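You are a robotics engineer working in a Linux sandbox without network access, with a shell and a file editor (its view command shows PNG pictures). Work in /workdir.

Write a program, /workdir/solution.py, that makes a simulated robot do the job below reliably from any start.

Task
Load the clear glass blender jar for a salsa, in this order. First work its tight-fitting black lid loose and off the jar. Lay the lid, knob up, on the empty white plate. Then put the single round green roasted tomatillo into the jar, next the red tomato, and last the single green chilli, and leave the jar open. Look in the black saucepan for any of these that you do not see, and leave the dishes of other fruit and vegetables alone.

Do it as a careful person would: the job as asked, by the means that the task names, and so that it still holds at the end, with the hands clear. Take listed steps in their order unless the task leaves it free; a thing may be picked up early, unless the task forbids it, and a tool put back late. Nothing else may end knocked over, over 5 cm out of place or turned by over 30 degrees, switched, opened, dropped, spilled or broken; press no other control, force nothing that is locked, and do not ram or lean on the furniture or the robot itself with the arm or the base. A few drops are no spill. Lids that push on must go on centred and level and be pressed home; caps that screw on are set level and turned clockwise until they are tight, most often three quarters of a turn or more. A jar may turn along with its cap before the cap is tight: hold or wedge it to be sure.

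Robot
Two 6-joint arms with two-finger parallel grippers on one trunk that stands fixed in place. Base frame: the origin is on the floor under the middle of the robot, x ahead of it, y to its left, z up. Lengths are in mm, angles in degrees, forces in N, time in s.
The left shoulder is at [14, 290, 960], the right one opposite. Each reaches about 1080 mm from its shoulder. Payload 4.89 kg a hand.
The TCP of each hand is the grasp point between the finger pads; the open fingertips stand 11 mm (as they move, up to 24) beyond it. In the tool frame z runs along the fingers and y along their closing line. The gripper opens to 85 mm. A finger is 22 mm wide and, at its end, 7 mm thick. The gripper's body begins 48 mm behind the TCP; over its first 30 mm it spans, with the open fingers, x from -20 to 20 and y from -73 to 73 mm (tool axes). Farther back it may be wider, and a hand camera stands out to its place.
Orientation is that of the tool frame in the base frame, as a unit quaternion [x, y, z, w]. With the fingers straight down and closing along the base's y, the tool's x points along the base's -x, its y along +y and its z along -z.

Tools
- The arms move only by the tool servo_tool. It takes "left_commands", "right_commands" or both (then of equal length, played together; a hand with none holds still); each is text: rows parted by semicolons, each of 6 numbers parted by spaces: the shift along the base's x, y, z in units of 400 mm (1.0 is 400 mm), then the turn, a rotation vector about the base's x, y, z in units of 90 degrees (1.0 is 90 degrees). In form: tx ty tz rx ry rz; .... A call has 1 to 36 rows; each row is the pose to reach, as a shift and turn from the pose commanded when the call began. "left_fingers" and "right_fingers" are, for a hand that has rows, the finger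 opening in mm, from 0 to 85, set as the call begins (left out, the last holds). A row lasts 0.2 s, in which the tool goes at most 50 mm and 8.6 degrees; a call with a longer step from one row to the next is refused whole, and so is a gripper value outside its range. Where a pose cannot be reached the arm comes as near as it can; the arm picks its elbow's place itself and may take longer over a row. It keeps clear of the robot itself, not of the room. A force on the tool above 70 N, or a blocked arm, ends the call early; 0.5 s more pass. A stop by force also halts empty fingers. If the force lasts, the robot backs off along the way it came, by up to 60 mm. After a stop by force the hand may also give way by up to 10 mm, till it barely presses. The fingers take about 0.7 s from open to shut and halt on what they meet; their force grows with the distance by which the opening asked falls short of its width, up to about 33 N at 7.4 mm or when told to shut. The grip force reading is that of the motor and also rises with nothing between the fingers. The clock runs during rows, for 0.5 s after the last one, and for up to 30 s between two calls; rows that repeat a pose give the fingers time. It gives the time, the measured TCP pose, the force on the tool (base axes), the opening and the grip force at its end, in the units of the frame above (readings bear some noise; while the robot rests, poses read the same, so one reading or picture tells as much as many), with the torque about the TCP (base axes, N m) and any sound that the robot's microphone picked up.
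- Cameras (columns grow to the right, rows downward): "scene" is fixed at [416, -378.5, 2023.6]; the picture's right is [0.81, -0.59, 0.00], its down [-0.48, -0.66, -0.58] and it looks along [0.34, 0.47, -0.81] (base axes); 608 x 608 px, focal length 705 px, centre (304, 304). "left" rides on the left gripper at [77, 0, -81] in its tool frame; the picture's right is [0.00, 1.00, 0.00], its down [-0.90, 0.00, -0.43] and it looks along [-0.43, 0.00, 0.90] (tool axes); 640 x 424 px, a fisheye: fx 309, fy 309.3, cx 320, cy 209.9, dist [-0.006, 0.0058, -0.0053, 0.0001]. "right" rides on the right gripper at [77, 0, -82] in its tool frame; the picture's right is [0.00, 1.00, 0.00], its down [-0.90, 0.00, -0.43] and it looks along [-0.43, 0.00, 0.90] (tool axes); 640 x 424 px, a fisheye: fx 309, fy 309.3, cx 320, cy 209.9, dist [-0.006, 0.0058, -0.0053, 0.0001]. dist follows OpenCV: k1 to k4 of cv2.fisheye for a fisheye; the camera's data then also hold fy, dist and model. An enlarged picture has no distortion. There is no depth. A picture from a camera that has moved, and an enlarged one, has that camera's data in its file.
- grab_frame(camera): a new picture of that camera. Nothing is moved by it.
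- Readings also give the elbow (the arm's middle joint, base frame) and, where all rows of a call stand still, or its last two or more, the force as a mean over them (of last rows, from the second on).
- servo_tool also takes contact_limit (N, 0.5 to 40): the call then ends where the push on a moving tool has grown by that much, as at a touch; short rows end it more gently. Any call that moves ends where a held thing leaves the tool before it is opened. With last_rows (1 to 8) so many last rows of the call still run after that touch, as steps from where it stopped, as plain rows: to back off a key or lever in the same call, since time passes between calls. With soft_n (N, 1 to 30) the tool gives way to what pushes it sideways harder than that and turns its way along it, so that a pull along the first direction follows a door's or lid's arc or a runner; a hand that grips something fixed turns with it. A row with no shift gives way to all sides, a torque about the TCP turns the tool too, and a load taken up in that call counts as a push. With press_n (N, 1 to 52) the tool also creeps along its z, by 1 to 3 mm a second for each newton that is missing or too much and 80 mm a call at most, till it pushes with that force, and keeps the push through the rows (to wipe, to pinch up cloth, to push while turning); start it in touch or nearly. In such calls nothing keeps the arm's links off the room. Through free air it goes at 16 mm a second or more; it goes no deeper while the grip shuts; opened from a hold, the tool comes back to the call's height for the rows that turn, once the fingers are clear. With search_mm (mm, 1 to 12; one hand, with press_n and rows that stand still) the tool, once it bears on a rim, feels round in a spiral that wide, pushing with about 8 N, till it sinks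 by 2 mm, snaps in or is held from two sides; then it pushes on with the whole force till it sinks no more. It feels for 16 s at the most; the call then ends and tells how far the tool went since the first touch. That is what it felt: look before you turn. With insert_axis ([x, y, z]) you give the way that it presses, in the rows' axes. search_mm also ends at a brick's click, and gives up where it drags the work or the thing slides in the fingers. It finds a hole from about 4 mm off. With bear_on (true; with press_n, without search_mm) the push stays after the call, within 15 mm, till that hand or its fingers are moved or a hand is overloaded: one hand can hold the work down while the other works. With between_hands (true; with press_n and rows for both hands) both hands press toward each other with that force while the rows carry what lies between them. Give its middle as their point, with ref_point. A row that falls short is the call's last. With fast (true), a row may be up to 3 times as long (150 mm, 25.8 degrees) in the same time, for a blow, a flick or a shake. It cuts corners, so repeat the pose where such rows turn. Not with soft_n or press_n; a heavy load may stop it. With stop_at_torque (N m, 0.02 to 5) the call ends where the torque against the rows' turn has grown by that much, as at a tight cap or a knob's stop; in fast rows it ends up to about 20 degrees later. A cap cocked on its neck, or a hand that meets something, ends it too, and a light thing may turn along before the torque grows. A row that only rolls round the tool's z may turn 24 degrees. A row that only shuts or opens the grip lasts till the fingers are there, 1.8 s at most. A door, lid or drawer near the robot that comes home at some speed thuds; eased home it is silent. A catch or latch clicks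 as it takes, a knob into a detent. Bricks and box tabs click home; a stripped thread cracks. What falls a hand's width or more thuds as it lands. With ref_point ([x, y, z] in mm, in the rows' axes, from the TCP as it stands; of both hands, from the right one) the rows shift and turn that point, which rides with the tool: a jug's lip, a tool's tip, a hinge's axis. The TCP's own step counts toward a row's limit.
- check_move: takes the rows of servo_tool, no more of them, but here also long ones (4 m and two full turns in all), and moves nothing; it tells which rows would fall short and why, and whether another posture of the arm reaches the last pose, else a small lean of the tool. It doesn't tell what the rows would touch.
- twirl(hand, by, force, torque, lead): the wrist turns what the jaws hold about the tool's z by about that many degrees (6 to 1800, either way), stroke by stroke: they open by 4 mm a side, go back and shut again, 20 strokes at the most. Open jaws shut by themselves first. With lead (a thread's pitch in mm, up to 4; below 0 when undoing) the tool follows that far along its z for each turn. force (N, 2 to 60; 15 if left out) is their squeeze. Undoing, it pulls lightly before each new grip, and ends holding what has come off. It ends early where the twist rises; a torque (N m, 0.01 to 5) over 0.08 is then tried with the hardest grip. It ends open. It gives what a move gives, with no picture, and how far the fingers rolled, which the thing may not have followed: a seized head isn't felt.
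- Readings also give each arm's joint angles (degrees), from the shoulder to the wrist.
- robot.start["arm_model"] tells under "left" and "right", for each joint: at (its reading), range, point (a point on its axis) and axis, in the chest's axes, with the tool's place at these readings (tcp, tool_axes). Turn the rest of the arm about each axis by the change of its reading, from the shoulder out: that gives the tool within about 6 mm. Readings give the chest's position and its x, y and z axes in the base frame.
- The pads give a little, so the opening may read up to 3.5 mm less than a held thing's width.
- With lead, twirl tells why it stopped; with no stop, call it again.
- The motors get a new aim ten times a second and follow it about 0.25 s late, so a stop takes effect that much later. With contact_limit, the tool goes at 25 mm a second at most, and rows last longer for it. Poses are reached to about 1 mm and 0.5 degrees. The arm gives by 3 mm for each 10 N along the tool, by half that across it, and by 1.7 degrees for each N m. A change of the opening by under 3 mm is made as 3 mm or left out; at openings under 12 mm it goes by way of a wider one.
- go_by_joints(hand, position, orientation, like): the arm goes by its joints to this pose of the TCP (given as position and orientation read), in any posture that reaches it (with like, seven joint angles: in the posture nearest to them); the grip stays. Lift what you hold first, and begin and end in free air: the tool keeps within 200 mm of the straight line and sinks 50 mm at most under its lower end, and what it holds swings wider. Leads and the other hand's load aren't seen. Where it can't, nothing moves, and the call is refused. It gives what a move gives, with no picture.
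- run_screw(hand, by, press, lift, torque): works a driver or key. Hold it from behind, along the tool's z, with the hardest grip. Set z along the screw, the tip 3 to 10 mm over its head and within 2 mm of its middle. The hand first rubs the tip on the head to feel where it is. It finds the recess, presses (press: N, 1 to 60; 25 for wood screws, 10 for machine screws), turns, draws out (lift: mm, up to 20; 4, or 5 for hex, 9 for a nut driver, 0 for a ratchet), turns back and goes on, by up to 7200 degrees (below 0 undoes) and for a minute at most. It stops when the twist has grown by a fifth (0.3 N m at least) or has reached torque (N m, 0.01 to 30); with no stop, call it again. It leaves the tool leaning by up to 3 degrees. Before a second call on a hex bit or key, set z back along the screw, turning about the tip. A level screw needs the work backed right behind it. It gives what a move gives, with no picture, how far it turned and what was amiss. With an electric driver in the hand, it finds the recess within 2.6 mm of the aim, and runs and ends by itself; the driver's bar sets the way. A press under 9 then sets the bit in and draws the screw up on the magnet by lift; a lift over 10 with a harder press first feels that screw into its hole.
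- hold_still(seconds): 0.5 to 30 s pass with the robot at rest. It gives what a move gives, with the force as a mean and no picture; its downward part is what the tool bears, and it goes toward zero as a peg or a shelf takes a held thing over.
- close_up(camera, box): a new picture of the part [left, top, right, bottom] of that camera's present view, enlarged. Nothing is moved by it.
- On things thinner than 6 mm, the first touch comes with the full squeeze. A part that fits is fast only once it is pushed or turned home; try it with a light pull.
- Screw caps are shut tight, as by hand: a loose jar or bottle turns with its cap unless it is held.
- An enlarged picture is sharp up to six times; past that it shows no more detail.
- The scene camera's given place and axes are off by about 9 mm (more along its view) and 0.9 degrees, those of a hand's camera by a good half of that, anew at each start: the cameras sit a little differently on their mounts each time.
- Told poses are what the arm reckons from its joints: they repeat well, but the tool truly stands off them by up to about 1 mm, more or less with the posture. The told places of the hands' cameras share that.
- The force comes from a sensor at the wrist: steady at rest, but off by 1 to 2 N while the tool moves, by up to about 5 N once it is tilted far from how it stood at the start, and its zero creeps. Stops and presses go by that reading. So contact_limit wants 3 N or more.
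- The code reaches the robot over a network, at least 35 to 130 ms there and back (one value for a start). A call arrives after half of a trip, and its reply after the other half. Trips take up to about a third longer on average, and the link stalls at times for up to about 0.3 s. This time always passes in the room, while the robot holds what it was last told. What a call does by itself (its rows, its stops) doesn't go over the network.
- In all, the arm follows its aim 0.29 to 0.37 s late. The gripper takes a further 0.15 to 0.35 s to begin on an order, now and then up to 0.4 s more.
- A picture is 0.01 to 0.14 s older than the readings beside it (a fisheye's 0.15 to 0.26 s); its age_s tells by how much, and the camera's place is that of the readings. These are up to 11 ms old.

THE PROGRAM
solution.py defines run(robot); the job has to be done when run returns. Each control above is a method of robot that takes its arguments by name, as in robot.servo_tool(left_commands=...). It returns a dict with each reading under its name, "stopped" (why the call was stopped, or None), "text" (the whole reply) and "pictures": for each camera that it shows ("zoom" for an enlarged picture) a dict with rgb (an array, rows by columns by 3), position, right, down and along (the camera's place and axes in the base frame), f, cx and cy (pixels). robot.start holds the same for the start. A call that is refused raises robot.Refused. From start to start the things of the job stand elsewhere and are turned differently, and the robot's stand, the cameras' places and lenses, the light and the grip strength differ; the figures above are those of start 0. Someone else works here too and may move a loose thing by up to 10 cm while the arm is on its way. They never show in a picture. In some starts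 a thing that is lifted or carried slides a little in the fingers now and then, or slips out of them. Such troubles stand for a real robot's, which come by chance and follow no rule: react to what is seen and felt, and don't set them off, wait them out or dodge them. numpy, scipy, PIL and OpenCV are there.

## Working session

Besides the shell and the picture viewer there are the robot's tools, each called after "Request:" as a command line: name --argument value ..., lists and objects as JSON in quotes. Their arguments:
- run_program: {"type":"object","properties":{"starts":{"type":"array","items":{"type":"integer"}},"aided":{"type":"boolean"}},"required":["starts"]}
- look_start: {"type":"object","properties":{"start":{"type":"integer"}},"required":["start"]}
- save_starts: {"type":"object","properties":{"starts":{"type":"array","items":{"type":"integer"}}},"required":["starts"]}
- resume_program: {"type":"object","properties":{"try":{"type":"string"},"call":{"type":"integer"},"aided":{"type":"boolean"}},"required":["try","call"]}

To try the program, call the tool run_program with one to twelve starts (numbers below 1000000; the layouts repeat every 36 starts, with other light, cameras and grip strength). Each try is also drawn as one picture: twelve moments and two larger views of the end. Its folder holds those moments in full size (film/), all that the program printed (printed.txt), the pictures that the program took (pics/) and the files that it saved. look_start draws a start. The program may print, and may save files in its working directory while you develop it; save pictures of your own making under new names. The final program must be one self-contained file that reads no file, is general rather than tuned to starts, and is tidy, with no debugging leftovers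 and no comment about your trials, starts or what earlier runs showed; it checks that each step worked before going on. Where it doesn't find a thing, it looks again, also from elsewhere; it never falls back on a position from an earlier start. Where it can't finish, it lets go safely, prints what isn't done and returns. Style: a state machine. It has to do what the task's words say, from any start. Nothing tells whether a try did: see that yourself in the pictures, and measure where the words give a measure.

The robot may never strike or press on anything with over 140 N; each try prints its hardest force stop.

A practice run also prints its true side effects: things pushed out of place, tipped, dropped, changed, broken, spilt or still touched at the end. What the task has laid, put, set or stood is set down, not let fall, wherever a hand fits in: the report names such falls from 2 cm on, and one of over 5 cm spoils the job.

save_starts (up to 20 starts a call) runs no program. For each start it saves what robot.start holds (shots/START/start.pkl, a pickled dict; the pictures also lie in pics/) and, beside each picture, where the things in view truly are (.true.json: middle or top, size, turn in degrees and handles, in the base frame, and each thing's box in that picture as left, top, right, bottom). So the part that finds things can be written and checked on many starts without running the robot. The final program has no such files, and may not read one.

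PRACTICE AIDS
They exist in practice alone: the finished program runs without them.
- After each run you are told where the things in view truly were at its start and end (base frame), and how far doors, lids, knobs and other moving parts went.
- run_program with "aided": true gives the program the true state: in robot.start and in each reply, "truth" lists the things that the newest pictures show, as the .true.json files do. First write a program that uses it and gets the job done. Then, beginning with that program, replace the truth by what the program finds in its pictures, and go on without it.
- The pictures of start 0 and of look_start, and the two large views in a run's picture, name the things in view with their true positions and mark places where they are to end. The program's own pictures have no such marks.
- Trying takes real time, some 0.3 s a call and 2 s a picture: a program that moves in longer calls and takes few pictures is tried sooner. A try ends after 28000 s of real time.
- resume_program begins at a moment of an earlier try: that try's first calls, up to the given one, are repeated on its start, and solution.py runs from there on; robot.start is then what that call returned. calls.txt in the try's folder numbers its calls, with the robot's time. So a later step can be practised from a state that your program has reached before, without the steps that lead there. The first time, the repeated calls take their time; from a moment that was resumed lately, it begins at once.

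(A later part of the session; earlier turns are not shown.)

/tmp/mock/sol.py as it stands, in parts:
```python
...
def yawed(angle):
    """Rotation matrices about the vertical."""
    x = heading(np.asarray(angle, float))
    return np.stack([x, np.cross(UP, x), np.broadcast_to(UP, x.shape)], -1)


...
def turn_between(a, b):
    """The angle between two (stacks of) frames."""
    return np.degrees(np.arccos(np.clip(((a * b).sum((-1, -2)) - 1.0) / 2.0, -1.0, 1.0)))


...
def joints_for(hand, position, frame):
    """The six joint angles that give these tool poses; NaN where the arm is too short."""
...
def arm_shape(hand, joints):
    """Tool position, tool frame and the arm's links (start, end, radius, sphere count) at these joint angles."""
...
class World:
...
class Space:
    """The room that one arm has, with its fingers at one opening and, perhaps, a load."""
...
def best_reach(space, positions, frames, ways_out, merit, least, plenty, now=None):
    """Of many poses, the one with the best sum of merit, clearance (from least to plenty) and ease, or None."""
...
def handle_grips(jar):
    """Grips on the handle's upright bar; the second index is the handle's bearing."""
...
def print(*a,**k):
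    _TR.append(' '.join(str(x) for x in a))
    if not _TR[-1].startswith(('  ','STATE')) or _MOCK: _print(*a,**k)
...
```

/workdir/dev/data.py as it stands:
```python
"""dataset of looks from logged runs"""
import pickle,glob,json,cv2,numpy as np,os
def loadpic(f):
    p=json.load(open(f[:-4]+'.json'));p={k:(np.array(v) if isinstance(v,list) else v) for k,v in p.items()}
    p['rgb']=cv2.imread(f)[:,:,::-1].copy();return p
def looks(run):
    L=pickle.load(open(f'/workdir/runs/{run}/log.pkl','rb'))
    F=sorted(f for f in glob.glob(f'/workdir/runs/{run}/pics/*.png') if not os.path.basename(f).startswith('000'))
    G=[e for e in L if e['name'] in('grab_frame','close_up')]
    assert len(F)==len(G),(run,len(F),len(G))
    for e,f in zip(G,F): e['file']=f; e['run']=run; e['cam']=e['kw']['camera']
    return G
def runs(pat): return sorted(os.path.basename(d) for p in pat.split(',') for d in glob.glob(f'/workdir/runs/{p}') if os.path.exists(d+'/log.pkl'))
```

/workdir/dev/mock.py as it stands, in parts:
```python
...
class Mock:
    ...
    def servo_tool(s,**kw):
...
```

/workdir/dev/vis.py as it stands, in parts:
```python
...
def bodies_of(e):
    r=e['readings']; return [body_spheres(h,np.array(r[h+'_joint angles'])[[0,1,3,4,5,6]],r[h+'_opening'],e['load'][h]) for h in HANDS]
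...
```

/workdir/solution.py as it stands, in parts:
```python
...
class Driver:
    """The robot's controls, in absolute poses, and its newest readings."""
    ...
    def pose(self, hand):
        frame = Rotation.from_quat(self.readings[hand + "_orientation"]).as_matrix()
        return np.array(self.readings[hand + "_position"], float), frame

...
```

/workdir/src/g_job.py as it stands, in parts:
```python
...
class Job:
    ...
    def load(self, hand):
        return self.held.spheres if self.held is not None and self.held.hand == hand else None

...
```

Request:
run_program --starts '[155,181,182,184,185,187,188,189,192,193,194,196]' --aided true

```text
start 155: the program ran to its end; ended at 302 s after 140 calls; force stops 0; side effects: none; picture: runs/031_start155/film.png
truly, at the start (base frame, mm): blender jar middle [834.0, 163.0, 1017.0], turned -126.0 degrees; blender lid middle [848.0, 183.0, 1150.0], turned -126.0 degrees; enamel plate middle [786.0, 616.0, 911.0], turned 158.0 degrees; roasted tomatillo middle [889.0, -285.0, 964.0], turned -93.0 degrees; plum tomato middle [851.0, -205.0, 972.0], turned -95.0 degrees; jalapeno chilli middle [1041.0, 200.0, 911.0], turned -166.0 degrees
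truly, at the end (base frame, mm): blender jar middle [836.0, 164.0, 1017.0], turned -126.0 degrees; blender lid middle [785.0, 617.0, 927.0], turned -126.0 degrees; enamel plate middle [786.0, 616.0, 911.0], turned 158.0 degrees; roasted tomatillo middle [872.0, 186.0, 938.0], turned -149.0 degrees; plum tomato middle [830.0, 184.0, 951.0], turned -91.0 degrees; jalapeno chilli middle [877.0, 191.0, 962.0], turned -72.0 degrees; saucepan middle [903.0, -308.0, 1005.0], turned -52.0 degrees
truly, parts that move: blender rotor turns from 0 (shut) to 360 (open) degrees: -0 at the start, -0.2 to 5.4 on the way, 5.4 at the end; pot drawer slides from 0 (shut) to 350 (open) mm: 0 at the start, 0 to 0 on the way, 0 at the end; pan drawer slides from 0 (shut) to 350 (open) mm: 0 at the start, 0 to 0 on the way, 0 at the end; oven knob turns from 0 (shut) to 240 (open) degrees: 0 at the start, 0 to 0 on the way, 0 at the end; oven light button slides from 0 (shut) to 4 (open) mm: -0 at the start, -0 to -0 on the way, -0 at the end; front left burner knob turns from 0 (shut) to 160 (open) degrees: 0 at the start, 0 to 0 on the way, 0 at the end; back left burner knob turns from 0 (shut) to 160 (open) degrees: 0 at the start, 0 to 0 on the way, 0 at the end
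The jar is loaded and open.
END clock 302 calls 140 cpu 44 troubles 0

start 181: the program ran to its end; ended at 225 s after 107 calls; force stops 0; side effects: none; picture: runs/031_start181/film.png
truly, at the start (base frame, mm): blender jar middle [710.0, 115.0, 1017.0], turned -87.0 degrees; blender lid middle [709.0, 139.0, 1150.0], turned -87.0 degrees; enamel plate middle [845.0, 348.0, 911.0], turned 84.0 degrees; roasted tomatillo middle [889.0, -285.0, 964.0], turned -93.0 degrees; plum tomato middle [851.0, -205.0, 972.0], turned -95.0 degrees; jalapeno chilli middle [870.0, 38.0, 911.0], turned 110.0 degrees
truly, at the end (base frame, mm): blender jar middle [710.0, 115.0, 1017.0], turned -87.0 degrees; blender lid middle [845.0, 347.0, 927.0], turned -97.0 degrees; enamel plate middle [845.0, 348.0, 911.0], turned 84.0 degrees; roasted tomatillo middle [703.0, 113.0, 935.0], turned -61.0 degrees; plum tomato middle [722.0, 158.0, 949.0], turned -14.0 degrees; jalapeno chilli middle [714.0, 119.0, 960.0], turned -178.0 degrees; saucepan middle [903.0, -308.0, 1005.0], turned -52.0 degrees
truly, parts that move: blender rotor turns from 0 (shut) to 360 (open) degrees: -0 at the start, -0.1 to 13.1 on the way, 13.1 at the end; oven knob turns from 0 (shut) to 240 (open) degrees: 0 at the start, 0 to 0 on the way, 0 at the end; oven light button slides from 0 (shut) to 4 (open) mm: -0 at the start, -0 to -0 on the way, -0 at the end; front left burner knob turns from 0 (shut) to 160 (open) degrees: 0 at the start, 0 to 0 on the way, 0 at the end; pot drawer slides from 0 (shut) to 350 (open) mm: 0 at the start, 0 to 0 on the way, 0 at the end; pan drawer slides from 0 (shut) to 350 (open) mm: 0 at the start, 0 to 0 on the way, 0 at the end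; back left burner knob turns from 0 (shut) to 160 (open) degrees: 0 at the start, 0 to 0 on the way, 0 at the end; centre burner knob turns from 0 (shut) to 160 (open) degrees: 0 at the start, 0 to 0 on the way, 0 at the end
The jar is loaded and open.
END clock 225 calls 107 cpu 40 troubles 0

start 182: the program ran to its end; ended at 250 s after 126 calls; force stops 0; side effects: none; picture: runs/031_start182/film.png
truly, at the start (base frame, mm): blender jar middle [746.0, 113.0, 1017.0], turned -38.0 degrees; blender lid middle [727.0, 128.0, 1150.0], turned -38.0 degrees; enamel plate middle [809.0, 379.0, 911.0], turned -92.0 degrees; roasted tomatillo middle [889.0, -334.0, 964.0], turned -93.0 degrees; plum tomato middle [851.0, -255.0, 972.0], turned -95.0 degrees; jalapeno chilli middle [969.0, 308.0, 911.0], turned -22.0 degrees
truly, at the end (base frame, mm): blender jar middle [747.0, 115.0, 1017.0], turned -38.0 degrees; blender lid middle [809.0, 378.0, 927.0], turned -80.0 degrees; enamel plate middle [809.0, 379.0, 911.0], turned -92.0 degrees; roasted tomatillo middle [738.0, 108.0, 935.0], turned -82.0 degrees; plum tomato middle [711.0, 140.0, 949.0], turned -119.0 degrees; jalapeno chilli middle [731.0, 101.0, 962.0], turned 3.0 degrees
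truly, parts that move: blender rotor turns from 0 (shut) to 360 (open) degrees: -0 at the start, -0.6 to 0.3 on the way, 0.3 at the end; pot drawer slides from 0 (shut) to 350 (open) mm: 0 at the start, 0 to 0 on the way, 0 at the end; oven knob turns from 0 (shut) to 240 (open) degrees: 0 at the start, 0 to 0 on the way, 0 at the end; oven light button slides from 0 (shut) to 4 (open) mm: -0 at the start, -0 to -0 on the way, -0 at the end; pan drawer slides from 0 (shut) to 350 (open) mm: 0 at the start, 0 to 0 on the way, 0 at the end; front left burner knob turns from 0 (shut) to 160 (open) degrees: 0 at the start, 0 to 0 on the way, 0 at the end; back left burner knob turns from 0 (shut) to 160 (open) degrees: 0 at the start, 0 to 0 on the way, 0 at the end; centre burner knob turns from 0 (shut) to 160 (open) degrees: 0 at the start, 0 to 0 on the way, 0 at the end
The jar is loaded and open.
END clock 249 calls 126 cpu 39 troubles 0

start 184: the program ran to its end; ended at 269 s after 124 calls; force stops 0; side effects: none; picture: runs/031_start184/film.png
truly, at the start (base frame, mm): blender jar middle [877.0, 293.0, 1017.0], turned -13.0 degrees; blender lid middle [854.0, 298.0, 1150.0], turned -13.0 degrees; enamel plate middle [765.0, 709.0, 911.0], turned -152.0 degrees; roasted tomatillo middle [889.0, -284.0, 964.0], turned -93.0 degrees; plum tomato middle [851.0, -205.0, 972.0], turned -95.0 degrees; jalapeno chilli middle [994.0, 487.0, 911.0], turned -88.0 degrees
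truly, at the end (base frame, mm): blender jar middle [873.0, 298.0, 1017.0], turned -8.0 degrees; blender lid middle [764.0, 710.0, 927.0], turned -102.0 degrees; enamel plate middle [765.0, 709.0, 911.0], turned -152.0 degrees; roasted tomatillo middle [837.0, 323.0, 935.0], turned 79.0 degrees; plum tomato middle [848.0, 278.0, 952.0], turned 175.0 degrees; jalapeno chilli middle [859.0, 332.0, 953.0], turned 139.0 degrees; saucepan middle [903.0, -308.0, 1005.0], turned -52.0 degrees
truly, parts that move: blender rotor turns from 0 (shut) to 360 (open) degrees: -0 at the start, -0 to 2.1 on the way, 2.1 at the end; pot drawer slides from 0 (shut) to 350 (open) mm: 0 at the start, 0 to 0 on the way, 0 at the end; oven knob turns from 0 (shut) to 240 (open) degrees: 0 at the start, 0 to 0 on the way, 0 at the end; pan drawer slides from 0 (shut) to 350 (open) mm: 0 at the start, 0 to 0 on the way, 0 at the end; oven light button slides from 0 (shut) to 4 (open) mm: -0 at the start, -0 to -0 on the way, -0 at the end; front left burner knob turns from 0 (shut) to 160 (open) degrees: 0 at the start, 0 to 0 on the way, 0 at the end; back left burner knob turns from 0 (shut) to 160 (open) degrees: 0 at the start, 0 to 0 on the way, 0 at the end; centre burner knob turns from 0 (shut) to 160 (open) degrees: 0 at the start, 0 to 0 on the way, 0 at the end
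The jar is loaded and open.
END clock 269 calls 124 cpu 35 troubles 0

start 185: the program ran to its end; ended at 229 s after 105 calls; force stops 0; side effects: none; picture: runs/031_start185/film.png
truly, at the start (base frame, mm): blender jar middle [798.0, 82.0, 1017.0], turned -159.0 degrees; blender lid middle [820.0, 91.0, 1150.0], turned -159.0 degrees; enamel plate middle [795.0, 455.0, 911.0], turned 149.0 degrees; roasted tomatillo middle [889.0, -284.0, 964.0], turned -93.0 degrees; plum tomato middle [851.0, -205.0, 972.0], turned -95.0 degrees; jalapeno chilli middle [853.0, 259.0, 911.0], turned 4.0 degrees
truly, at the end (base frame, mm): blender jar middle [798.0, 83.0, 1017.0], turned -159.0 degrees; blender lid middle [795.0, 457.0, 927.0], turned -169.0 degrees; enamel plate middle [795.0, 455.0, 911.0], turned 149.0 degrees; roasted tomatillo middle [825.0, 67.0, 935.0], turned -63.0 degrees; plum tomato middle [804.0, 104.0, 951.0], turned -131.0 degrees; jalapeno chilli middle [821.0, 59.0, 963.0], turned -6.0 degrees; saucepan middle [903.0, -308.0, 1005.0], turned -52.0 degrees
truly, parts that move: hood light switch slides from 0 (shut) to 35 (open) mm: 0 at the start, 0 to 0 on the way, 0 at the end; blender rotor turns from 0 (shut) to 360 (open) degrees: -0 at the start, -0.1 to 0.4 on the way, 0.3 at the end; oven knob turns from 0 (shut) to 240 (open) degrees: 0 at the start, 0 to 0 on the way, 0 at the end; oven light button slides from 0 (shut) to 4 (open) mm: -0 at the start, -0 to -0 on the way, -0 at the end; pot drawer slides from 0 (shut) to 350 (open) mm: 0 at the start, 0 to 0 on the way, 0 at the end; pan drawer slides from 0 (shut) to 350 (open) mm: 0 at the start, 0 to 0 on the way, 0 at the end; front left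 burner knob turns from 0 (shut) to 160 (open) degrees: 0 at the start, 0 to 0 on the way, 0 at the end; back left burner knob turns from 0 (shut) to 160 (open) degrees: 0 at the start, 0 to 0 on the way, 0 at the end
The jar is loaded and open.
END clock 229 calls 105 cpu 36 troubles 0

start 187: the program ran to its end; ended at 238 s after 107 calls; force stops 0; side effects: none; picture: runs/031_start187/film.png
truly, at the start (base frame, mm): blender jar middle [686.0, 28.0, 1017.0], turned -137.0 degrees; blender lid middle [704.0, 45.0, 1150.0], turned -137.0 degrees; enamel plate middle [791.0, 421.0, 911.0], turned 136.0 degrees; roasted tomatillo middle [839.0, -335.0, 964.0], turned -93.0 degrees; plum tomato middle [801.0, -255.0, 972.0], turned -95.0 degrees; jalapeno chilli middle [951.0, 220.0, 911.0], turned -8.0 degrees
truly, at the end (base frame, mm): blender jar middle [687.0, 28.0, 1017.0], turned -136.0 degrees; blender lid middle [793.0, 421.0, 927.0], turned -136.0 degrees; enamel plate middle [791.0, 421.0, 911.0], turned 136.0 degrees; roasted tomatillo middle [680.0, 43.0, 936.0], turned 104.0 degrees; plum tomato middle [725.0, 49.0, 949.0], turned -77.0 degrees; jalapeno chilli middle [677.0, 57.0, 960.0], turned -131.0 degrees; saucepan middle [853.0, -358.0, 1005.0], turned -52.0 degrees
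truly, parts that move: blender rotor turns from 0 (shut) to 360 (open) degrees: -0 at the start, -0 to 20.8 on the way, 20.8 at the end; oven knob turns from 0 (shut) to 240 (open) degrees: 0 at the start, 0 to 0 on the way, 0 at the end; oven light button slides from 0 (shut) to 4 (open) mm: -0 at the start, -0 to -0 on the way, -0 at the end; front left burner knob turns from 0 (shut) to 160 (open) degrees: 0 at the start, 0 to 0 on the way, 0 at the end; pot drawer slides from 0 (shut) to 350 (open) mm: 0 at the start, 0 to 0 on the way, 0 at the end; pan drawer slides from 0 (shut) to 350 (open) mm: 0 at the start, 0 to 0 on the way, 0 at the end; back left burner knob turns from 0 (shut) to 160 (open) degrees: 0 at the start, 0 to 0 on the way, 0 at the end; centre burner knob turns from 0 (shut) to 160 (open) degrees: 0 at the start, 0 to 0 on the way, 0 at the end
The jar is loaded and open.
END clock 238 calls 107 cpu 46 troubles 0

start 188: the program ran to its end; ended at 228 s after 105 calls; force stops 0; side effects: none; picture: runs/031_start188/film.png
truly, at the start (base frame, mm): blender jar middle [831.0, 123.0, 1017.0], turned -92.0 degrees; blender lid middle [832.0, 147.0, 1150.0], turned -92.0 degrees; enamel plate middle [861.0, 685.0, 911.0], turned -70.0 degrees; roasted tomatillo middle [889.0, -284.0, 964.0], turned -93.0 degrees; plum tomato middle [851.0, -205.0, 972.0], turned -95.0 degrees; jalapeno chilli middle [898.0, 409.0, 911.0], turned 45.0 degrees
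truly, at the end (base frame, mm): blender jar middle [831.0, 123.0, 1017.0], turned -92.0 degrees; blender lid middle [861.0, 689.0, 927.0], turned -50.0 degrees; enamel plate middle [861.0, 685.0, 911.0], turned -70.0 degrees; roasted tomatillo middle [851.0, 159.0, 938.0], turned -99.0 degrees; plum tomato middle [812.0, 151.0, 951.0], turned -97.0 degrees; jalapeno chilli middle [850.0, 126.0, 942.0], turned 34.0 degrees; saucepan middle [903.0, -308.0, 1005.0], turned -52.0 degrees
truly, parts that move: hood light switch slides from 0 (shut) to 35 (open) mm: 0 at the start, 0 to 0 on the way, 0 at the end; blender rotor turns from 0 (shut) to 360 (open) degrees: -0 at the start, -0.3 to -0 on the way, -0.3 at the end; oven knob turns from 0 (shut) to 240 (open) degrees: 0 at the start, 0 to 0 on the way, 0 at the end; oven light button slides from 0 (shut) to 4 (open) mm: -0 at the start, -0 to -0 on the way, -0 at the end; pot drawer slides from 0 (shut) to 350 (open) mm: 0 at the start, 0 to 0 on the way, 0 at the end; pan drawer slides from 0 (shut) to 350 (open) mm: 0 at the start, 0 to 0 on the way, 0 at the end; front left burner knob turns from 0 (shut) to 160 (open) degrees: 0 at the start, 0 to 0 on the way, 0 at the end; back left burner knob turns from 0 (shut) to 160 (open) degrees: 0 at the start, 0 to 0 on the way, 0 at the end
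The jar is loaded and open.
END clock 228 calls 105 cpu 35 troubles 0

start 189: the program ran to its end; ended at 231 s after 106 calls; force stops 0; side effects: none; picture: runs/031_start189/film.png
truly, at the start (base frame, mm): blender jar middle [855.0, 122.0, 1017.0], turned -158.0 degrees; blender lid middle [877.0, 131.0, 1150.0], turned -158.0 degrees; enamel plate middle [877.0, 702.0, 911.0], turned 179.0 degrees; roasted tomatillo middle [889.0, -284.0, 964.0], turned -93.0 degrees; plum tomato middle [851.0, -205.0, 972.0], turned -95.0 degrees; jalapeno chilli middle [917.0, 323.0, 911.0], turned 88.0 degrees
truly, at the end (base frame, mm): blender jar middle [855.0, 121.0, 1017.0], turned -158.0 degrees; blender lid middle [879.0, 703.0, 927.0], turned -128.0 degrees; enamel plate middle [877.0, 702.0, 911.0], turned 179.0 degrees; roasted tomatillo middle [863.0, 149.0, 936.0], turned 40.0 degrees; plum tomato middle [899.0, 128.0, 948.0], turned -105.0 degrees; jalapeno chilli middle [854.0, 110.0, 943.0], turned 138.0 degrees; saucepan middle [903.0, -308.0, 1005.0], turned -52.0 degrees
truly, parts that move: blender rotor turns from 0 (shut) to 360 (open) degrees: -0 at the start, -0 to 0.8 on the way, 0.7 at the end; oven knob turns from 0 (shut) to 240 (open) degrees: 0 at the start, 0 to 0 on the way, 0 at the end; oven light button slides from 0 (shut) to 4 (open) mm: -0 at the start, -0 to -0 on the way, -0 at the end; pot drawer slides from 0 (shut) to 350 (open) mm: 0 at the start, 0 to 0 on the way, 0 at the end; pan drawer slides from 0 (shut) to 350 (open) mm: 0 at the start, 0 to 0 on the way, 0 at the end; front left burner knob turns from 0 (shut) to 160 (open) degrees: 0 at the start, 0 to 0 on the way, 0 at the end
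The jar is loaded and open.
END clock 231 calls 106 cpu 34 troubles 0

start 192: the program ran to its end; ended at 230 s after 107 calls; force stops 0; side effects: none; picture: runs/031_start192/film.png
truly, at the start (base frame, mm): blender jar middle [913.0, 66.0, 1017.0], turned -81.0 degrees; blender lid middle [909.0, 90.0, 1150.0], turned -81.0 degrees; enamel plate middle [926.0, 581.0, 911.0], turned 106.0 degrees; roasted tomatillo middle [939.0, -335.0, 964.0], turned -93.0 degrees; plum tomato middle [901.0, -255.0, 972.0], turned -95.0 degrees; jalapeno chilli middle [950.0, 321.0, 911.0], turned 90.0 degrees
truly, at the end (base frame, mm): blender jar middle [914.0, 65.0, 1017.0], turned -81.0 degrees; blender lid middle [926.0, 577.0, 927.0], turned -71.0 degrees; enamel plate middle [926.0, 581.0, 911.0], turned 106.0 degrees; roasted tomatillo middle [895.0, 109.0, 936.0], turned 55.0 degrees; plum tomato middle [932.0, 84.0, 949.0], turned -113.0 degrees; jalapeno chilli middle [885.0, 71.0, 943.0], turned 130.0 degrees
truly, parts that move: blender rotor turns from 0 (shut) to 360 (open) degrees: -0 at the start, -0 to 0.3 on the way, 0 at the end; oven knob turns from 0 (shut) to 240 (open) degrees: 0 at the start, 0 to 0 on the way, 0 at the end; oven light button slides from 0 (shut) to 4 (open) mm: -0 at the start, -0 to -0 on the way, -0 at the end; pot drawer slides from 0 (shut) to 350 (open) mm: 0 at the start, 0 to 0 on the way, 0 at the end; pan drawer slides from 0 (shut) to 350 (open) mm: 0 at the start, 0 to 0 on the way, 0 at the end; front left burner knob turns from 0 (shut) to 160 (open) degrees: 0 at the start, 0 to 0 on the way, 0 at the end; back left burner knob turns from 0 (shut) to 160 (open) degrees: 0 at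 the start, 0 to 0 on the way, 0 at the end; centre burner knob turns from 0 (shut) to 160 (open) degrees: 0 at the start, 0 to 0 on the way, 0 at the end
The jar is loaded and open.
END clock 230 calls 107 cpu 30 troubles 0

start 193: the program ran to its end; ended at 120 s after 44 calls; force stops 2, the hardest at 435 N; side effects: blender jar was pushed out of place; pressed on left top with the arm or base; picture: runs/031_start193/film.png
truly, at the start (base frame, mm): blender jar middle [881.0, 102.0, 1017.0], turned 40.0 degrees; blender lid middle [863.0, 87.0, 1150.0], turned 40.0 degrees; enamel plate middle [746.0, 662.0, 911.0], turned 178.0 degrees; roasted tomatillo middle [889.0, -285.0, 964.0], turned -93.0 degrees; plum tomato middle [851.0, -205.0, 972.0], turned -95.0 degrees; jalapeno chilli middle [919.0, 595.0, 911.0], turned 126.0 degrees
truly, at the end (base frame, mm): blender jar middle [829.0, 84.0, 1017.0], turned 172.0 degrees; blender lid middle [853.0, 80.0, 1150.0], turned 172.0 degrees; enamel plate middle [746.0, 662.0, 911.0], turned 178.0 degrees; roasted tomatillo middle [889.0, -285.0, 964.0], turned -93.0 degrees; plum tomato middle [851.0, -205.0, 972.0], turned -95.0 degrees; jalapeno chilli middle [919.0, 595.0, 911.0], turned 126.0 degrees; blender rotor middle [853.0, 80.0, 928.0], turned to 0.0 degrees (shut 0.0, open 360.0); pot drawer middle [854.0, 192.0, 750.0], slid to 0.0 (shut 0.0, open 350.0); oven knob middle [637.0, -165.0, 834.0], turned to 0.0 degrees (shut 0.0, open 240.0); water bottle middle [1110.0, 333.0, 1040.0], turned 180.0 degrees; herb jar middle [1165.0, 188.0, 1004.0], turned -70.0 degrees; lid middle [1165.0, 188.0, 1089.0], turned -70.0 degrees; saucepan middle [903.0, -308.0,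 1005.0], turned -52.0 degrees; lid middle [1110.0, 333.0, 1168.0], turned 180.0 degrees; oven light button middle [640.0, -230.0, 830.0], slid to -0.0 (shut 0.0, open 4.0)
truly, parts that move: blender rotor turns from 0 (shut) to 360 (open) degrees: -0 at the start, -0 to -0 on the way, 0 at the end; pot drawer slides from 0 (shut) to 350 (open) mm: 0 at the start, 0 to 0 on the way, 0 at the end; oven knob turns from 0 (shut) to 240 (open) degrees: 0 at the start, 0 to 0 on the way, 0 at the end; oven light button slides from 0 (shut) to 4 (open) mm: -0 at the start, -0 to -0 on the way, -0 at the end
Could not pull the lid off: the right hand did not arrive.
Could not look round: there is no clear way for the right hand.
Could not look round: there is no clear way for the right hand.
Could not look round: there is no clear way for the right hand.
Could not look round: there is no clear way for the right hand.
Could not look round: there is no clear way for the right hand.
Could not look round: there is no clear way for the right hand.
Could not look round: there is no clear way for the right hand.
Could not look round: there is no clear way for the right hand.
Could not look round: there is no clear way for the right hand.
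Could not look round: there is no clear way for the right hand.
Could not look round: there is no clear way for the right hand.
Could not look round: there is no clear way for the right hand.
While giving up: there is no clear way for the right hand.
Not done: the lid is not on the plate; the tomatillo is not in the jar; the tomato is not in the jar; the chilli is not in the jar; the jar does not stand as it stood.
END clock 120 calls 44 cpu 46 troubles 13

start 194: the program ran to its end; ended at 253 s after 122 calls; force stops 0; side effects: none; picture: runs/031_start194/film.png
truly, at the start (base frame, mm): blender jar middle [769.0, 112.0, 1017.0], turned -3.0 degrees; blender lid middle [745.0, 113.0, 1150.0], turned -3.0 degrees; enamel plate middle [786.0, 548.0, 911.0], turned -41.0 degrees; roasted tomatillo middle [889.0, -284.0, 964.0], turned -93.0 degrees; plum tomato middle [851.0, -205.0, 972.0], turned -95.0 degrees; jalapeno chilli middle [936.0, 185.0, 911.0], turned -97.0 degrees
truly, at the end (base frame, mm): blender jar middle [767.0, 110.0, 1017.0], turned -3.0 degrees; blender lid middle [787.0, 546.0, 927.0], turned -65.0 degrees; enamel plate middle [786.0, 548.0, 911.0], turned -41.0 degrees; roasted tomatillo middle [743.0, 84.0, 936.0], turned -37.0 degrees; plum tomato middle [728.0, 125.0, 949.0], turned -140.0 degrees; jalapeno chilli middle [764.0, 96.0, 945.0], turned -94.0 degrees; saucepan middle [903.0, -308.0, 1005.0], turned -52.0 degrees
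truly, parts that move: blender rotor turns from 0 (shut) to 360 (open) degrees: -0 at the start, -2.6 to -0 on the way, -2.6 at the end; pot drawer slides from 0 (shut) to 350 (open) mm: 0 at the start, 0 to 0 on the way, 0 at the end; oven knob turns from 0 (shut) to 240 (open) degrees: 0 at the start, 0 to 0 on the way, 0 at the end; oven light button slides from 0 (shut) to 4 (open) mm: -0 at the start, -0 to -0 on the way, -0 at the end; front left burner knob turns from 0 (shut) to 160 (open) degrees: 0 at the start, 0 to 0 on the way, 0 at the end; pan drawer slides from 0 (shut) to 350 (open) mm: 0 at the start, 0 to 0 on the way, 0 at the end; back left burner knob turns from 0 (shut) to 160 (open) degrees: 0 at the start, 0 to 0 on the way, 0 at the end; centre burner knob turns from 0 (shut) to 160 (open) degrees: 0 at the start, 0 to 0 on the way, 0 at the end
The jar is loaded and open.
END clock 253 calls 122 cpu 40 troubles 0

start 196: the program ran to its end; ended at 270 s after 128 calls; force stops 0; side effects: none; picture: runs/031_start196/film.png
truly, at the start (base frame, mm): blender jar middle [925.0, 25.0, 1017.0], turned 24.0 degrees; blender lid middle [903.0, 15.0, 1150.0], turned 24.0 degrees; enamel plate middle [873.0, 516.0, 911.0], turned -155.0 degrees; roasted tomatillo middle [889.0, -335.0, 964.0], turned -93.0 degrees; plum tomato middle [851.0, -255.0, 972.0], turned -95.0 degrees; jalapeno chilli middle [949.0, 227.0, 911.0], turned -174.0 degrees
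truly, at the end (base frame, mm): blender jar middle [920.0, 21.0, 1017.0], turned 25.0 degrees; blender lid middle [871.0, 518.0, 927.0], turned -90.0 degrees; enamel plate middle [873.0, 516.0, 911.0], turned -155.0 degrees; roasted tomatillo middle [890.0, -12.0, 935.0], turned -114.0 degrees; plum tomato middle [921.0, 20.0, 952.0], turned -69.0 degrees; jalapeno chilli middle [876.0, -7.0, 955.0], turned 119.0 degrees
truly, parts that move: blender rotor turns from 0 (shut) to 360 (open) degrees: -0 at the start, -0 to 0.2 on the way, 0.2 at the end; pot drawer slides from 0 (shut) to 350 (open) mm: 0 at the start, 0 to 0 on the way, 0 at the end; oven knob turns from 0 (shut) to 240 (open) degrees: 0 at the start, 0 to 0 on the way, 0 at the end; oven light button slides from 0 (shut) to 4 (open) mm: -0 at the start, -0 to -0 on the way, -0 at the end; pan drawer slides from 0 (shut) to 350 (open) mm: 0 at the start, 0 to 0 on the way, 0 at the end; front left burner knob turns from 0 (shut) to 160 (open) degrees: 0 at the start, 0 to 0 on the way, 0 at the end; back left burner knob turns from 0 (shut) to 160 (open) degrees: 0 at the start, 0 to 0 on the way, 0 at the end; centre burner knob turns from 0 (shut) to 160 (open) degrees: 0 at the start, 0 to 0 on the way, 0 at the end
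The jar is loaded and open.
END clock 270 calls 128 cpu 34 troubles 0
```

```bash
cd /workdir && sed -n '24,75p' runs/031_start193/trace.txt | cut -c1-260; cat runs/031_start193/calls.txt | sed -n '30,48p' | cut -c1-300
```

```text
STATE survey t=22
  #15 28.1 l rows15 {'left_fingers': 85.0} [760.0, 520.4, 1330.1] F [-0.1, 0.0, -0.9] op 85.1 0.1  
  #16 31.8 r rows15 {'right_fingers': 85.0} [699.9, -330.3, 1330.0] F [0.6, -1.0, -0.6] op 85.1 0.0  
  #17 grab_frame left
  #18 grab_frame right
  #19 34.4 l rows8 {'left_fingers': 85.0} [604.9, 330.5, 1369.7] F [0.3, 0.2, -0.5] op 85.1 0.1  
  #20 36.5 r rows7 {'right_fingers': 85.0} [670.3, -189.7, 1370.6] F [0.4, -1.1, -0.1] op 85.1 0.0  
  #21 grab_frame left
  #22 grab_frame right
  SEE find_pan  [ 850.9 -237.4  947. ]  0.73 err 3
  SEE find_plate  [748.2 664.9 900. ]  0.79 err 4
  SEE find_knob  [ 862.1   88.9 1168. ]  0.68 err 2
  SEE find_handle  37.3  0.48 err -3
  SEE find_item chilli [926.  590.5 912. ] yaw 124 0.67 err 8
  SEE find_item tomato [ 850.4 -204.2  972. ] yaw 95 0.55 err 1
  SEE find_item tomatillo [ 890.7 -282.   964. ] yaw 0 0.54 err 3
STATE turn_jar t=36
  #23 50.8 r rows11 {'right_fingers': 85.0} [499.9, -450.4, 1339.6] F [0.5, -0.7, -0.3] op 85.1 0.0  
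  #24 54.3 l rows13 {'left_fingers': 85.0} [843.1, 158.0, 1231.8] F [1.1, -0.2, -1.6] op 85.1 0.1  
  #25 grab_frame left
  SEE find_knob  [ 862.9   87.5 1168. ]  0.54 err 1
  #26 58.9 l rows4 {'contact_limit': 6.0} [861.5, 93.6, 1176.7] F [0.3, -0.2, -1.1] op 85.1 0.0  
  #27 61.2 l rows1 {'left_fingers': 0.0} [862.1, 94.0, 1176.8] F [1.8, 1.0, -1.5] op 39.5 37.1  
  #28 66.8 l rows25  [856.7, 84.0, 1176.9] F [-0.2, 2.0, 0.6] op 39.5 36.5   | jar [840, 98, 1017] y152 t0 lid [861, 87, 1150] y152 t0
  #29 68.5 l rows1 {'left_fingers': 85.0} [856.7, 84.0, 1176.8] F [-0.4, 0.4, 0.5] op 85.1 0.0  
  #30 70.2 l rows5  [804.9, 43.7, 1231.3] F [-0.1, 0.6, 0.2] op 85.1 0.1  
  #31 grab_frame left
  SEE find_knob  [ 862.3   89.6 1168. ]  0.73 err 3
STATE pull_lid t=70
  #32 75.0 l rows18 {'left_fingers': 85.0} [500.8, 469.7, 1340.6] F [0.8, 0.6, -0.6] op 85.1 0.1  
  #33 80.9 r rows27 {'right_fingers': 55.0} [580.7, 199.9, 1154.9] F [-0.8, -1.0, 0.4] op 55.3 0.0  
  #34 82.6 r rows5 {'right_fingers': 55.0} [698.6, 183.8, 1099.4] F [-1.0, -1.7, 1.0] op 55.3 0.1  
  #35 grab_frame left
  #36 grab_frame right
  SEE find_jar  [859.6  86.8 900. ]  0.55 err 2
  SEE find_handle  154.1  0.78 err 2
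  #37 84.4 r rows7 {'right_fingers': 55.0} [681.9, 199.1, 1095.0] F [-0.8, -1.5, 0.2] op 55.3 0.1  
  #38 85.5 r rows7 {'right_fingers': 55.0} [671.3, 189.9, 1094.4] F [-1.4, -1.3, 1.1] op 55.3 0.0  
  #39 86.4 r rows5 {'right_fingers': 55.0} [673.7, 189.4, 1094.3] F [-1.6, -1.4, 0.9] op 55.3 0.1  
Could not pull the lid off: the right hand did not arrive.
STATE recover t=86
STATE survey t=86
  #40 88.9 l rows9 {'left_fingers': 85.0} [760.1, 520.5, 1329.4] F [0.2, 0.3, -0.7] op 85.1 0.1  
  #41 91.2 r rows24 {'right_fingers': 85.0} [758.8, 164.4, 945.1] F [31.4, 26.5, 55.9] op 72.4 0.1 in row 3 (right hand): the force on the tool passed its limit at 43 
Could not look round: there is no clear way for the right hand.
STATE recover t=91
STATE survey t=91
  #42 95.9 l rows2 {'left_fingers': 85.0} [748.6, 517.5, 1334.8] F [-0.6, 0.7, -0.9] op 85.1 0.0 in row 1 (right hand): the force on the tool passed its limit at 23  | jar [827, 82, 1019] y167 t2 lid [846, 75, 1152] y167 t2
  #43 97.5 l rows2 {'left_fingers': 85.0} [760.5, 520.0, 1328.2] F [0.2, 0.3, -1.3] op 85.1 0.0 in row 1 (right hand): the arm was blocked (forearm on something ou  | jar [829, 84, 1017] y172 t0 lid [853, 80, 1150] y172 t0
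Could not look round: there is no clear way for the right hand.
STATE recover t=98
STATE survey t=98
30 70.2 s servo_tool
31 70.3 s grab_frame
32 75.0 s servo_tool
33 80.9 s servo_tool
34 82.6 s servo_tool
35 82.7 s grab_frame
36 82.8 s grab_frame
37 84.4 s servo_tool
38 85.5 s servo_tool
39 86.4 s servo_tool
40 88.9 s servo_tool
41 91.2 s servo_tool
42 95.9 s servo_tool
43 97.5 s servo_tool
44 120.5 s servo_tool
```

View /workdir/runs/031_start193/film.png

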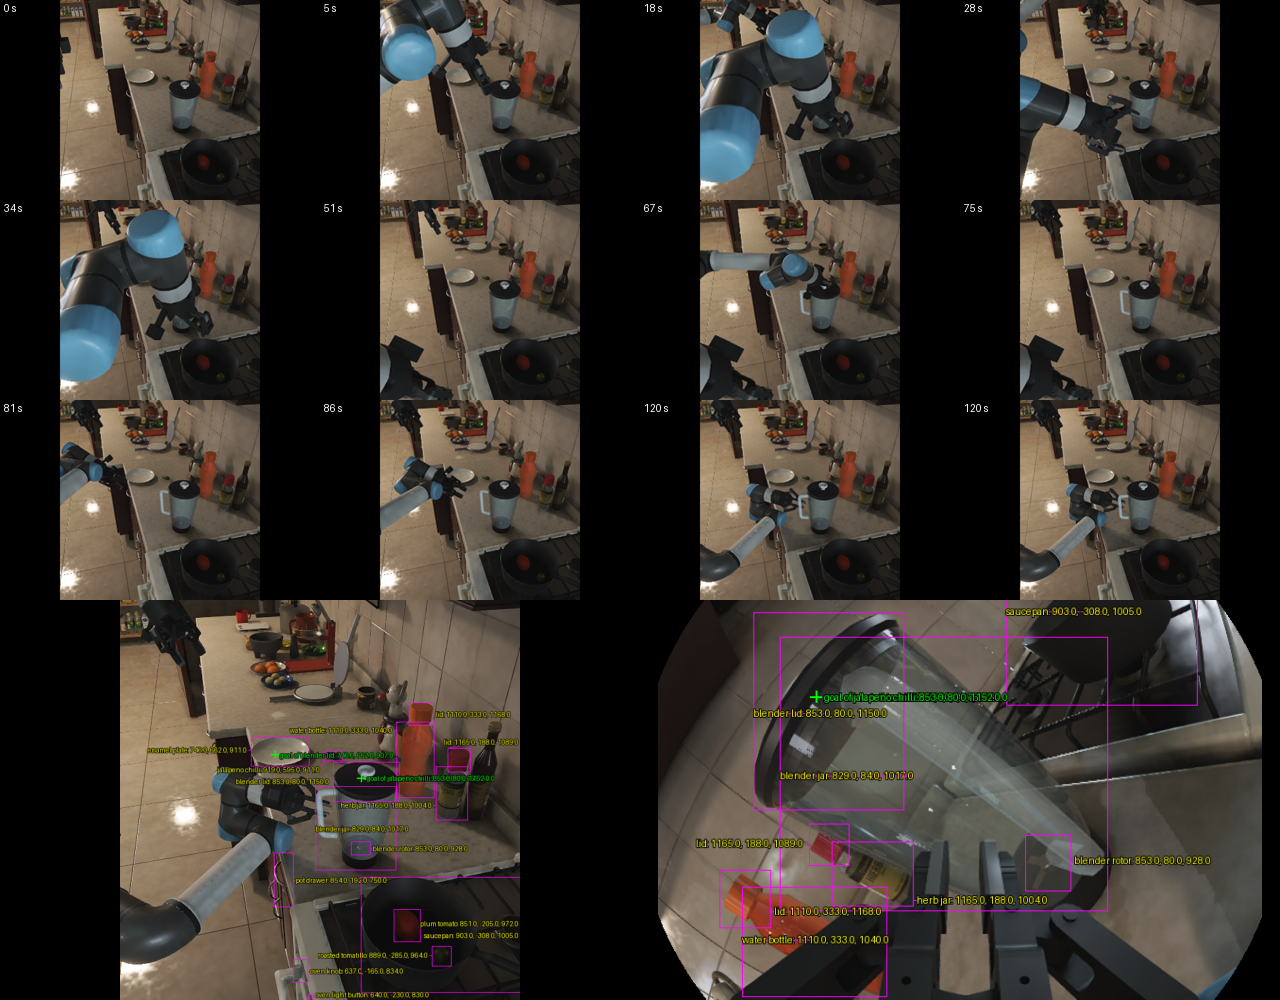

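```bash
cd /workdir && python - <<'E'
import pickle,numpy as np
L=pickle.load(open('runs/031_start193/log.pkl','rb'))
for e in L[31:]:
    r=e['r']
    if e['name']=='servo_tool': print(e['n'],r['right_joint angles'],r['right_position'],np.round(r['right_orientation'],3),r['right_elbow'],(r['stopped'] or '')[:200])
print(L[0]['r'].get('arm_model',{}).get('right'))
E
cat runs/031_start193/calls.txt | head -3; ls runs/031_start193
```

```text
32 [-40.3, -15.0, 0.0, 79.5, 67.7, 58.1, -83.9] [500.1, -450.1, 1339.6] [-0.365  0.889  0.104  0.255] [-18.9, -343.2, 1370.9] 
33 [55.3, 44.6, 0.0, 45.5, 97.8, 149.6, -99.3] [580.7, 199.9, 1154.9] [ 0.837 -0.223  0.482  0.131] [223.8, -170.8, 1263.0] 
34 [48.0, 54.8, 0.0, 37.8, 112.0, 147.9, -112.8] [698.6, 183.8, 1099.4] [ 0.837 -0.224  0.482  0.131] [286.9, -156.9, 1205.0] 
37 [49.9, 55.1, 0.0, 39.5, 114.8, 150.6, -112.9] [681.9, 199.1, 1095.0] [ 0.827 -0.214  0.503  0.131] [279.0, -149.0, 1203.1] 
38 [50.0, 52.4, 0.0, 44.7, 117.1, 150.7, -112.8] [671.3, 189.9, 1094.4] [ 0.827 -0.214  0.503  0.131] [271.0, -158.0, 1220.0] 
39 [49.9, 52.4, 0.0, 45.4, 119.4, 151.0, -114.3] [673.7, 189.4, 1094.3] [ 0.825 -0.211  0.508  0.128] [271.0, -157.9, 1218.8] 
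40 [49.9, 52.4, 0.0, 45.4, 119.4, 151.0, -114.3] [673.9, 189.2, 1094.0] [ 0.825 -0.211  0.508  0.129] [271.0, -157.9, 1218.8] 
41 [46.4, 85.2, 0.0, 5.7, 80.9, 172.5, -65.5] [758.8, 164.4, 945.1] [ 0.651 -0.373  0.638  0.172] [347.1, -108.1, 996.1] stopped in row 3 (right hand): the force on the tool passed its limit at 435 N (the readings are from after the stop); the commanded pose is now the measured one
42 [45.3, 91.1, 0.0, -0.6, 137.0, 168.3, -93.5] [772.6, 160.0, 995.3] [ 0.576 -0.485  0.656 -0.046] [354.0, -113.0, 952.0] stopped in row 1 (right hand): the force on the tool passed its limit at 238 N (the readings are from after the stop); the commanded pose is now the measured one
43 [45.4, 89.4, 0.0, 1.5, 162.7, 170.8, -110.5] [756.4, 136.4, 1041.2] [ 0.524 -0.5    0.683 -0.094] [354.1, -113.3, 964.1] stopped in row 1 (right hand): the arm was blocked (forearm on something outside); the commanded pose is now the measured one
44 [45.2, 89.4, 0.0, 1.3, 160.8, 171.0, -109.0] [759.5, 134.4, 1041.1] [ 0.523 -0.503  0.682 -0.09 ] [355.0, -113.9, 964.9] 
{'at': [32.06, 4.96, 0.0, 51.89, 56.93, 89.96, 32.08], 'range': [[-170.0, 170.0], [-95.0, 112.0], [0.0, 0.0], [2.0, 164.0], [-66.0, 273.0], [-170.0, 170.0], [-175.0, 175.0]], 'point': [[60.0, -420.0, 0.0], [-13.3, -303.0, 0.0], [-13.3, -303.0, 0.0], [87.4, -394.6, 423.4], [365.6, -220.3, 637.8], [298.1, -112.7, 637.8], [383.0, -59.5, 537.9]], 'axis': [[0.0, 0.0, 1.0], [-0.5308, 0.8475, 0.0], [0.0, 0.0, 0.0], [-0.5308, 0.8475, 0.0], [0.5308, -0.8475, 0.0], [-0.8475, -0.5308, -0.0013], [0.0008, 0.0013, -1.0]], 'slides': [False, False, False, False, False, False, False], 'tcp': [383.1, -59.3, 395.8], 'tool_axes': [[-1.0, 0.0004, -0.0008], [0.0004, 1.0, 0.0013], [0.0008, 0.0013, -1.0]]}
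1 2.5 s servo_tool
2 2.6 s grab_frame
3 5.2 s servo_tool
calls.txt
film
film.png
log.pkl
pics
printed.txt
solution.py
trace.txt
```

```bash
cd /workdir && cat > dev/w4.py <<'E'
exec(open('/workdir/dev/vis.py').read())
np.set_printoptions(precision=1,suppress=True)
L=pickle.load(open('/workdir/runs/031_start193/log.pkl','rb'))
for e in L[32:42]:
    r=e['r']
    if e['name']=='servo_tool':
        q=np.array(r['right_joint angles'])[[0,1,3,4,5,6]]; p,R,_=arm_shape('right',q); Rm=Rotation.from_quat(r['right_orientation']).as_matrix()
        print(e['n'],q,p-r['right_position'],round(turn_between(R,Rm),2),joints_for('right',np.array(r['right_position']),Rm))
e=L[36]; w=World(**e['world']); w.handle=154.1; print(w.jar,w.handle)
sp=Space(w,'right',55.,bodies_of(e)[0]); grips=handle_grips(w.jar); turn=yawed(w.handle)
positions = w.jar + (grips.positions[:, 0] - w.jar) @ turn.T
q0=np.array(e['readings']['right_joint angles'])[[0,1,3,4,5,6]]
r=best_reach(sp, positions, turn @ grips.frames[:, 0], grips.ways_out[:, 0] @ turn.T, grips.merit[:, 0], 5.0, 14.0, q0)
print(r.before,Rotation.from_matrix(r.frame).as_quat().round(3).tolist(),joints_for('right',r.before,r.frame),joints_for('right',r.position,r.frame),r.score)
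E
python dev/w4.py; cat > /tmp/t.py <<'E'
import numpy as np
def run(robot):
    s=robot.start
    print({k:v for k,v in s.items() if k.startswith('right')})
    print(s['text'][:1500])
E
```

```text
32 [-40.3 -15.   79.5  67.7  58.1 -83.9] [0.1 0.1 0.1] 0.16 [-40.3 -15.   79.5  67.7  58.2 -84. ]
33 [ 55.3  44.6  45.5  97.8 149.6 -99.3] [-0.5  0.1 -0.9] 0.1 [ 55.3  44.6  45.5  98.  149.6 -99.4]
34 [  48.    54.8   37.8  112.   147.9 -112.8] [ 0.3 -0.4 -0.3] 0.04 [  48.    54.8   37.8  112.   147.9 -112.8]
37 [  49.9   55.1   39.5  114.8  150.6 -112.9] [-0.1  0.1 -0.2] 0.11 [  49.9   55.1   39.5  114.8  150.7 -113. ]
38 [  50.    52.4   44.7  117.1  150.7 -112.8] [ 0.6 -0.5 -0.6] 0.05 [  50.1   52.4   44.7  117.   150.7 -112.7]
39 [  49.9   52.4   45.4  119.4  151.  -114.3] [ 0.5 -0.6 -0.5] 0.13 [  49.9   52.4   45.3  119.4  151.  -114.2]
40 [  49.9   52.4   45.4  119.4  151.  -114.3] [ 0.3 -0.4 -0.2] 0.06 [  49.9   52.4   45.3  119.2  151.  -114.1]
41 [ 46.4  85.2   5.7  80.9 172.5 -65.5] [ 4.4  0.4 -4.2] 0.33 [ 46.6  82.6  10.2  81.3 172.6 -63.7]
[862.3  89.6 900. ] 154.1
[ 684.4  176.  1080.7] [0.788, -0.181, 0.573, 0.132] [  49.6   54.5   52.1  144.3  157.  -130. ] [  43.8   60.5   46.6  153.9  153.1 -140.2] 12.951256769992304
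```

```bash
cd /workdir && cat src/[a-g]_*.py > solution.py && cat >> solution.py <<'E'

def run(robot):
    d=Driver(robot); h='right'
    def show(tag,r): print(tag,r['right_position'],r['right_joint angles'],'\n   TEXT',r['text'][:700].replace('\n',' / '))
    show('start',robot.start)
    p,R=d.pose(h); P=np.array([684.4,176.,1080.7]); Q=Rotation.from_quat([0.788,-0.181,0.573,0.132]).as_matrix()
    s=np.linspace(0,1,6)[1:,None]; rv=Rotation.from_matrix(Q@R.T).as_rotvec(degrees=True)
    rows=np.c_[s*(P-p)/400,s*rv/90]; txt=";".join(" ".join(f"{v:.5f}" for v in row) for row in rows)
    r=robot.check_move(right_commands=txt); print('CHECK',{k:v for k,v in r.items() if k!='pictures'})
    r=robot.servo_tool(right_commands=txt); show('moved',r); print(sorted(r.keys()))
    r=robot.servo_tool(right_commands='0 0 0 0 0 0'); show('still',r)
    back=np.c_[-s*(P-p)/400,-s*rv/90]; txt=";".join(" ".join(f"{v:.5f}" for v in row) for row in back)
    r=robot.servo_tool(right_commands=txt); show('back',r)
E
```

```text
(no output)
```

Request:
resume_program --try "031_start193" --call 36 --aided true

```text
start 193: the program ran to its end; ended at 87 s after 4 calls; force stops 0; side effects: blender jar was pushed out of place; picture: runs/032_start193/film.png
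truly, at the start (base frame, mm): blender jar middle [881.0, 102.0, 1017.0], turned 40.0 degrees; blender lid middle [863.0, 87.0, 1150.0], turned 40.0 degrees; enamel plate middle [746.0, 662.0, 911.0], turned 178.0 degrees; roasted tomatillo middle [889.0, -285.0, 964.0], turned -93.0 degrees; plum tomato middle [851.0, -205.0, 972.0], turned -95.0 degrees; jalapeno chilli middle [919.0, 595.0, 911.0], turned 126.0 degrees
truly, at the end (base frame, mm): blender jar middle [840.0, 98.0, 1017.0], turned 152.0 degrees; blender lid middle [861.0, 87.0, 1150.0], turned 152.0 degrees; enamel plate middle [746.0, 662.0, 911.0], turned 178.0 degrees; roasted tomatillo middle [889.0, -285.0, 964.0], turned -93.0 degrees; plum tomato middle [851.0, -205.0, 972.0], turned -95.0 degrees; jalapeno chilli middle [919.0, 595.0, 911.0], turned 126.0 degrees; blender rotor middle [861.0, 87.0, 928.0], turned to 0.0 degrees (shut 0.0, open 360.0); pot drawer middle [854.0, 192.0, 750.0], slid to 0.0 (shut 0.0, open 350.0); lid middle [1110.0, 333.0, 1168.0], turned 180.0 degrees; water bottle middle [1110.0, 333.0, 1040.0], turned 180.0 degrees
truly, parts that move: blender rotor turns from 0 (shut) to 360 (open) degrees: -0 at the start, -0 to -0 on the way, 0 at the end; pot drawer slides from 0 (shut) to 350 (open) mm: 0 at the start, 0 to 0 on the way, 0 at the end; oven knob turns from 0 (shut) to 240 (open) degrees: 0 at the start, 0 to 0 on the way, 0 at the end
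t_orientation: [0.825, -0.213, 0.507, 0.129] / right_wrist_force: [-0.7, -1.6, 0.3] / right_wrist_torque: [0.02, 0.02, 0.18] / right_opening: 55.3 / right_grip_force: 0.1 / right_joint angles: [48.5, 53.7, 0.0, 43.3, 120.5, 150.5, -116.4] / right_elbow: [282.0, -159.0, 1211.9] / right hand out of reach, approached as far as the arm can: row 3 (row 3: the ar
['chest axes', 'chest position', 'clock', 'left_elbow', 'left_grip_force', 'left_joint angles', 'left_opening', 'left_orientation', 'left_position', 'left_wrist_force', 'left_wrist_torque', 'pictures', 'right hand out of reach, approached as far as the arm can', "right joints allow a turn about the tool's z of", 'right_elbow', 'right_grip_force', 'right_joint angles', 'right_opening', 'right_orientation', 'right_position', 'right_wrist_force', 'right_wrist_torque', 'stopped', 'text', 'truth']
still [694.2, 181.5, 1094.1] [48.5, 53.7, 0.0, 43.3, 120.4, 150.5, -116.3] 
   TEXT clock: 85.0 / left_position: [500.9, 469.9, 1340.2] / left_orientation: [0.289, 0.917, -0.082, 0.262] / left_wrist_force: [0.5, 0.5, -1.0] / left_mean force: [0.34, 0.29, -1.05] / left_wrist_torque: [-0.12, 0.0, -0.04] / left_opening: 85.1 / left_grip_force: 0.0 / left_joint angles: [-42.0, -16.8, 0.0, 81.8, 73.1, 59.1, -74.8] / left_elbow: [-26.0, 333.0, 1367.0] / right_position: [694.2, 181.5, 1094.1] / right_orientation: [0.825, -0.213, 0.507, 0.13] / right_wrist_force: [-0.3, -1.5, 0.3] / right_mean force: [-0.59, -1.5, 0.43] / right_wrist_torque: [0.01, 0.04, 0.16] / right_opening: 55.3 / right_grip_force: 0.1 / right_joint angles: [48.5, 53.7, 0.0, 43.3, 120.4, 150.5, -116.3] / right_elbow: [282.0, -159.0, 1211.9] / right 
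back [708.4, 189.5, 1113.0] [46.5, 62.3, 0.0, 14.9, 89.1, 140.0, -106.1] 
   TEXT clock: 86.8 / left_position: [501.0, 470.0, 1340.2] / left_orientation: [0.289, 0.917, -0.082, 0.262] / left_wrist_force: [0.4, 0.2, -0.9] / left_wrist_torque: [-0.07, 0.0, -0.03] / left_opening: 85.1 / left_grip_force: 0.1 / left_joint angles: [-42.0, -16.8, 0.0, 81.8, 73.1, 59.1, -74.8] / left_elbow: [-26.0, 333.0, 1367.0] / right_position: [708.4, 189.5, 1113.0] / right_orientation: [0.865, -0.256, 0.411, 0.127] / right_wrist_force: [-1.1, -1.0, 1.1] / right_wrist_torque: [0.06, 0.04, 0.13] / right_opening: 55.3 / right_grip_force: 0.2 / right_joint angles: [46.5, 62.3, 0.0, 14.9, 89.1, 140.0, -106.1] / right_elbow: [313.9, -142.0, 1158.1] / right joints allow a turn about the tool's z of: [280.0, -70.0] / chest position: [
```

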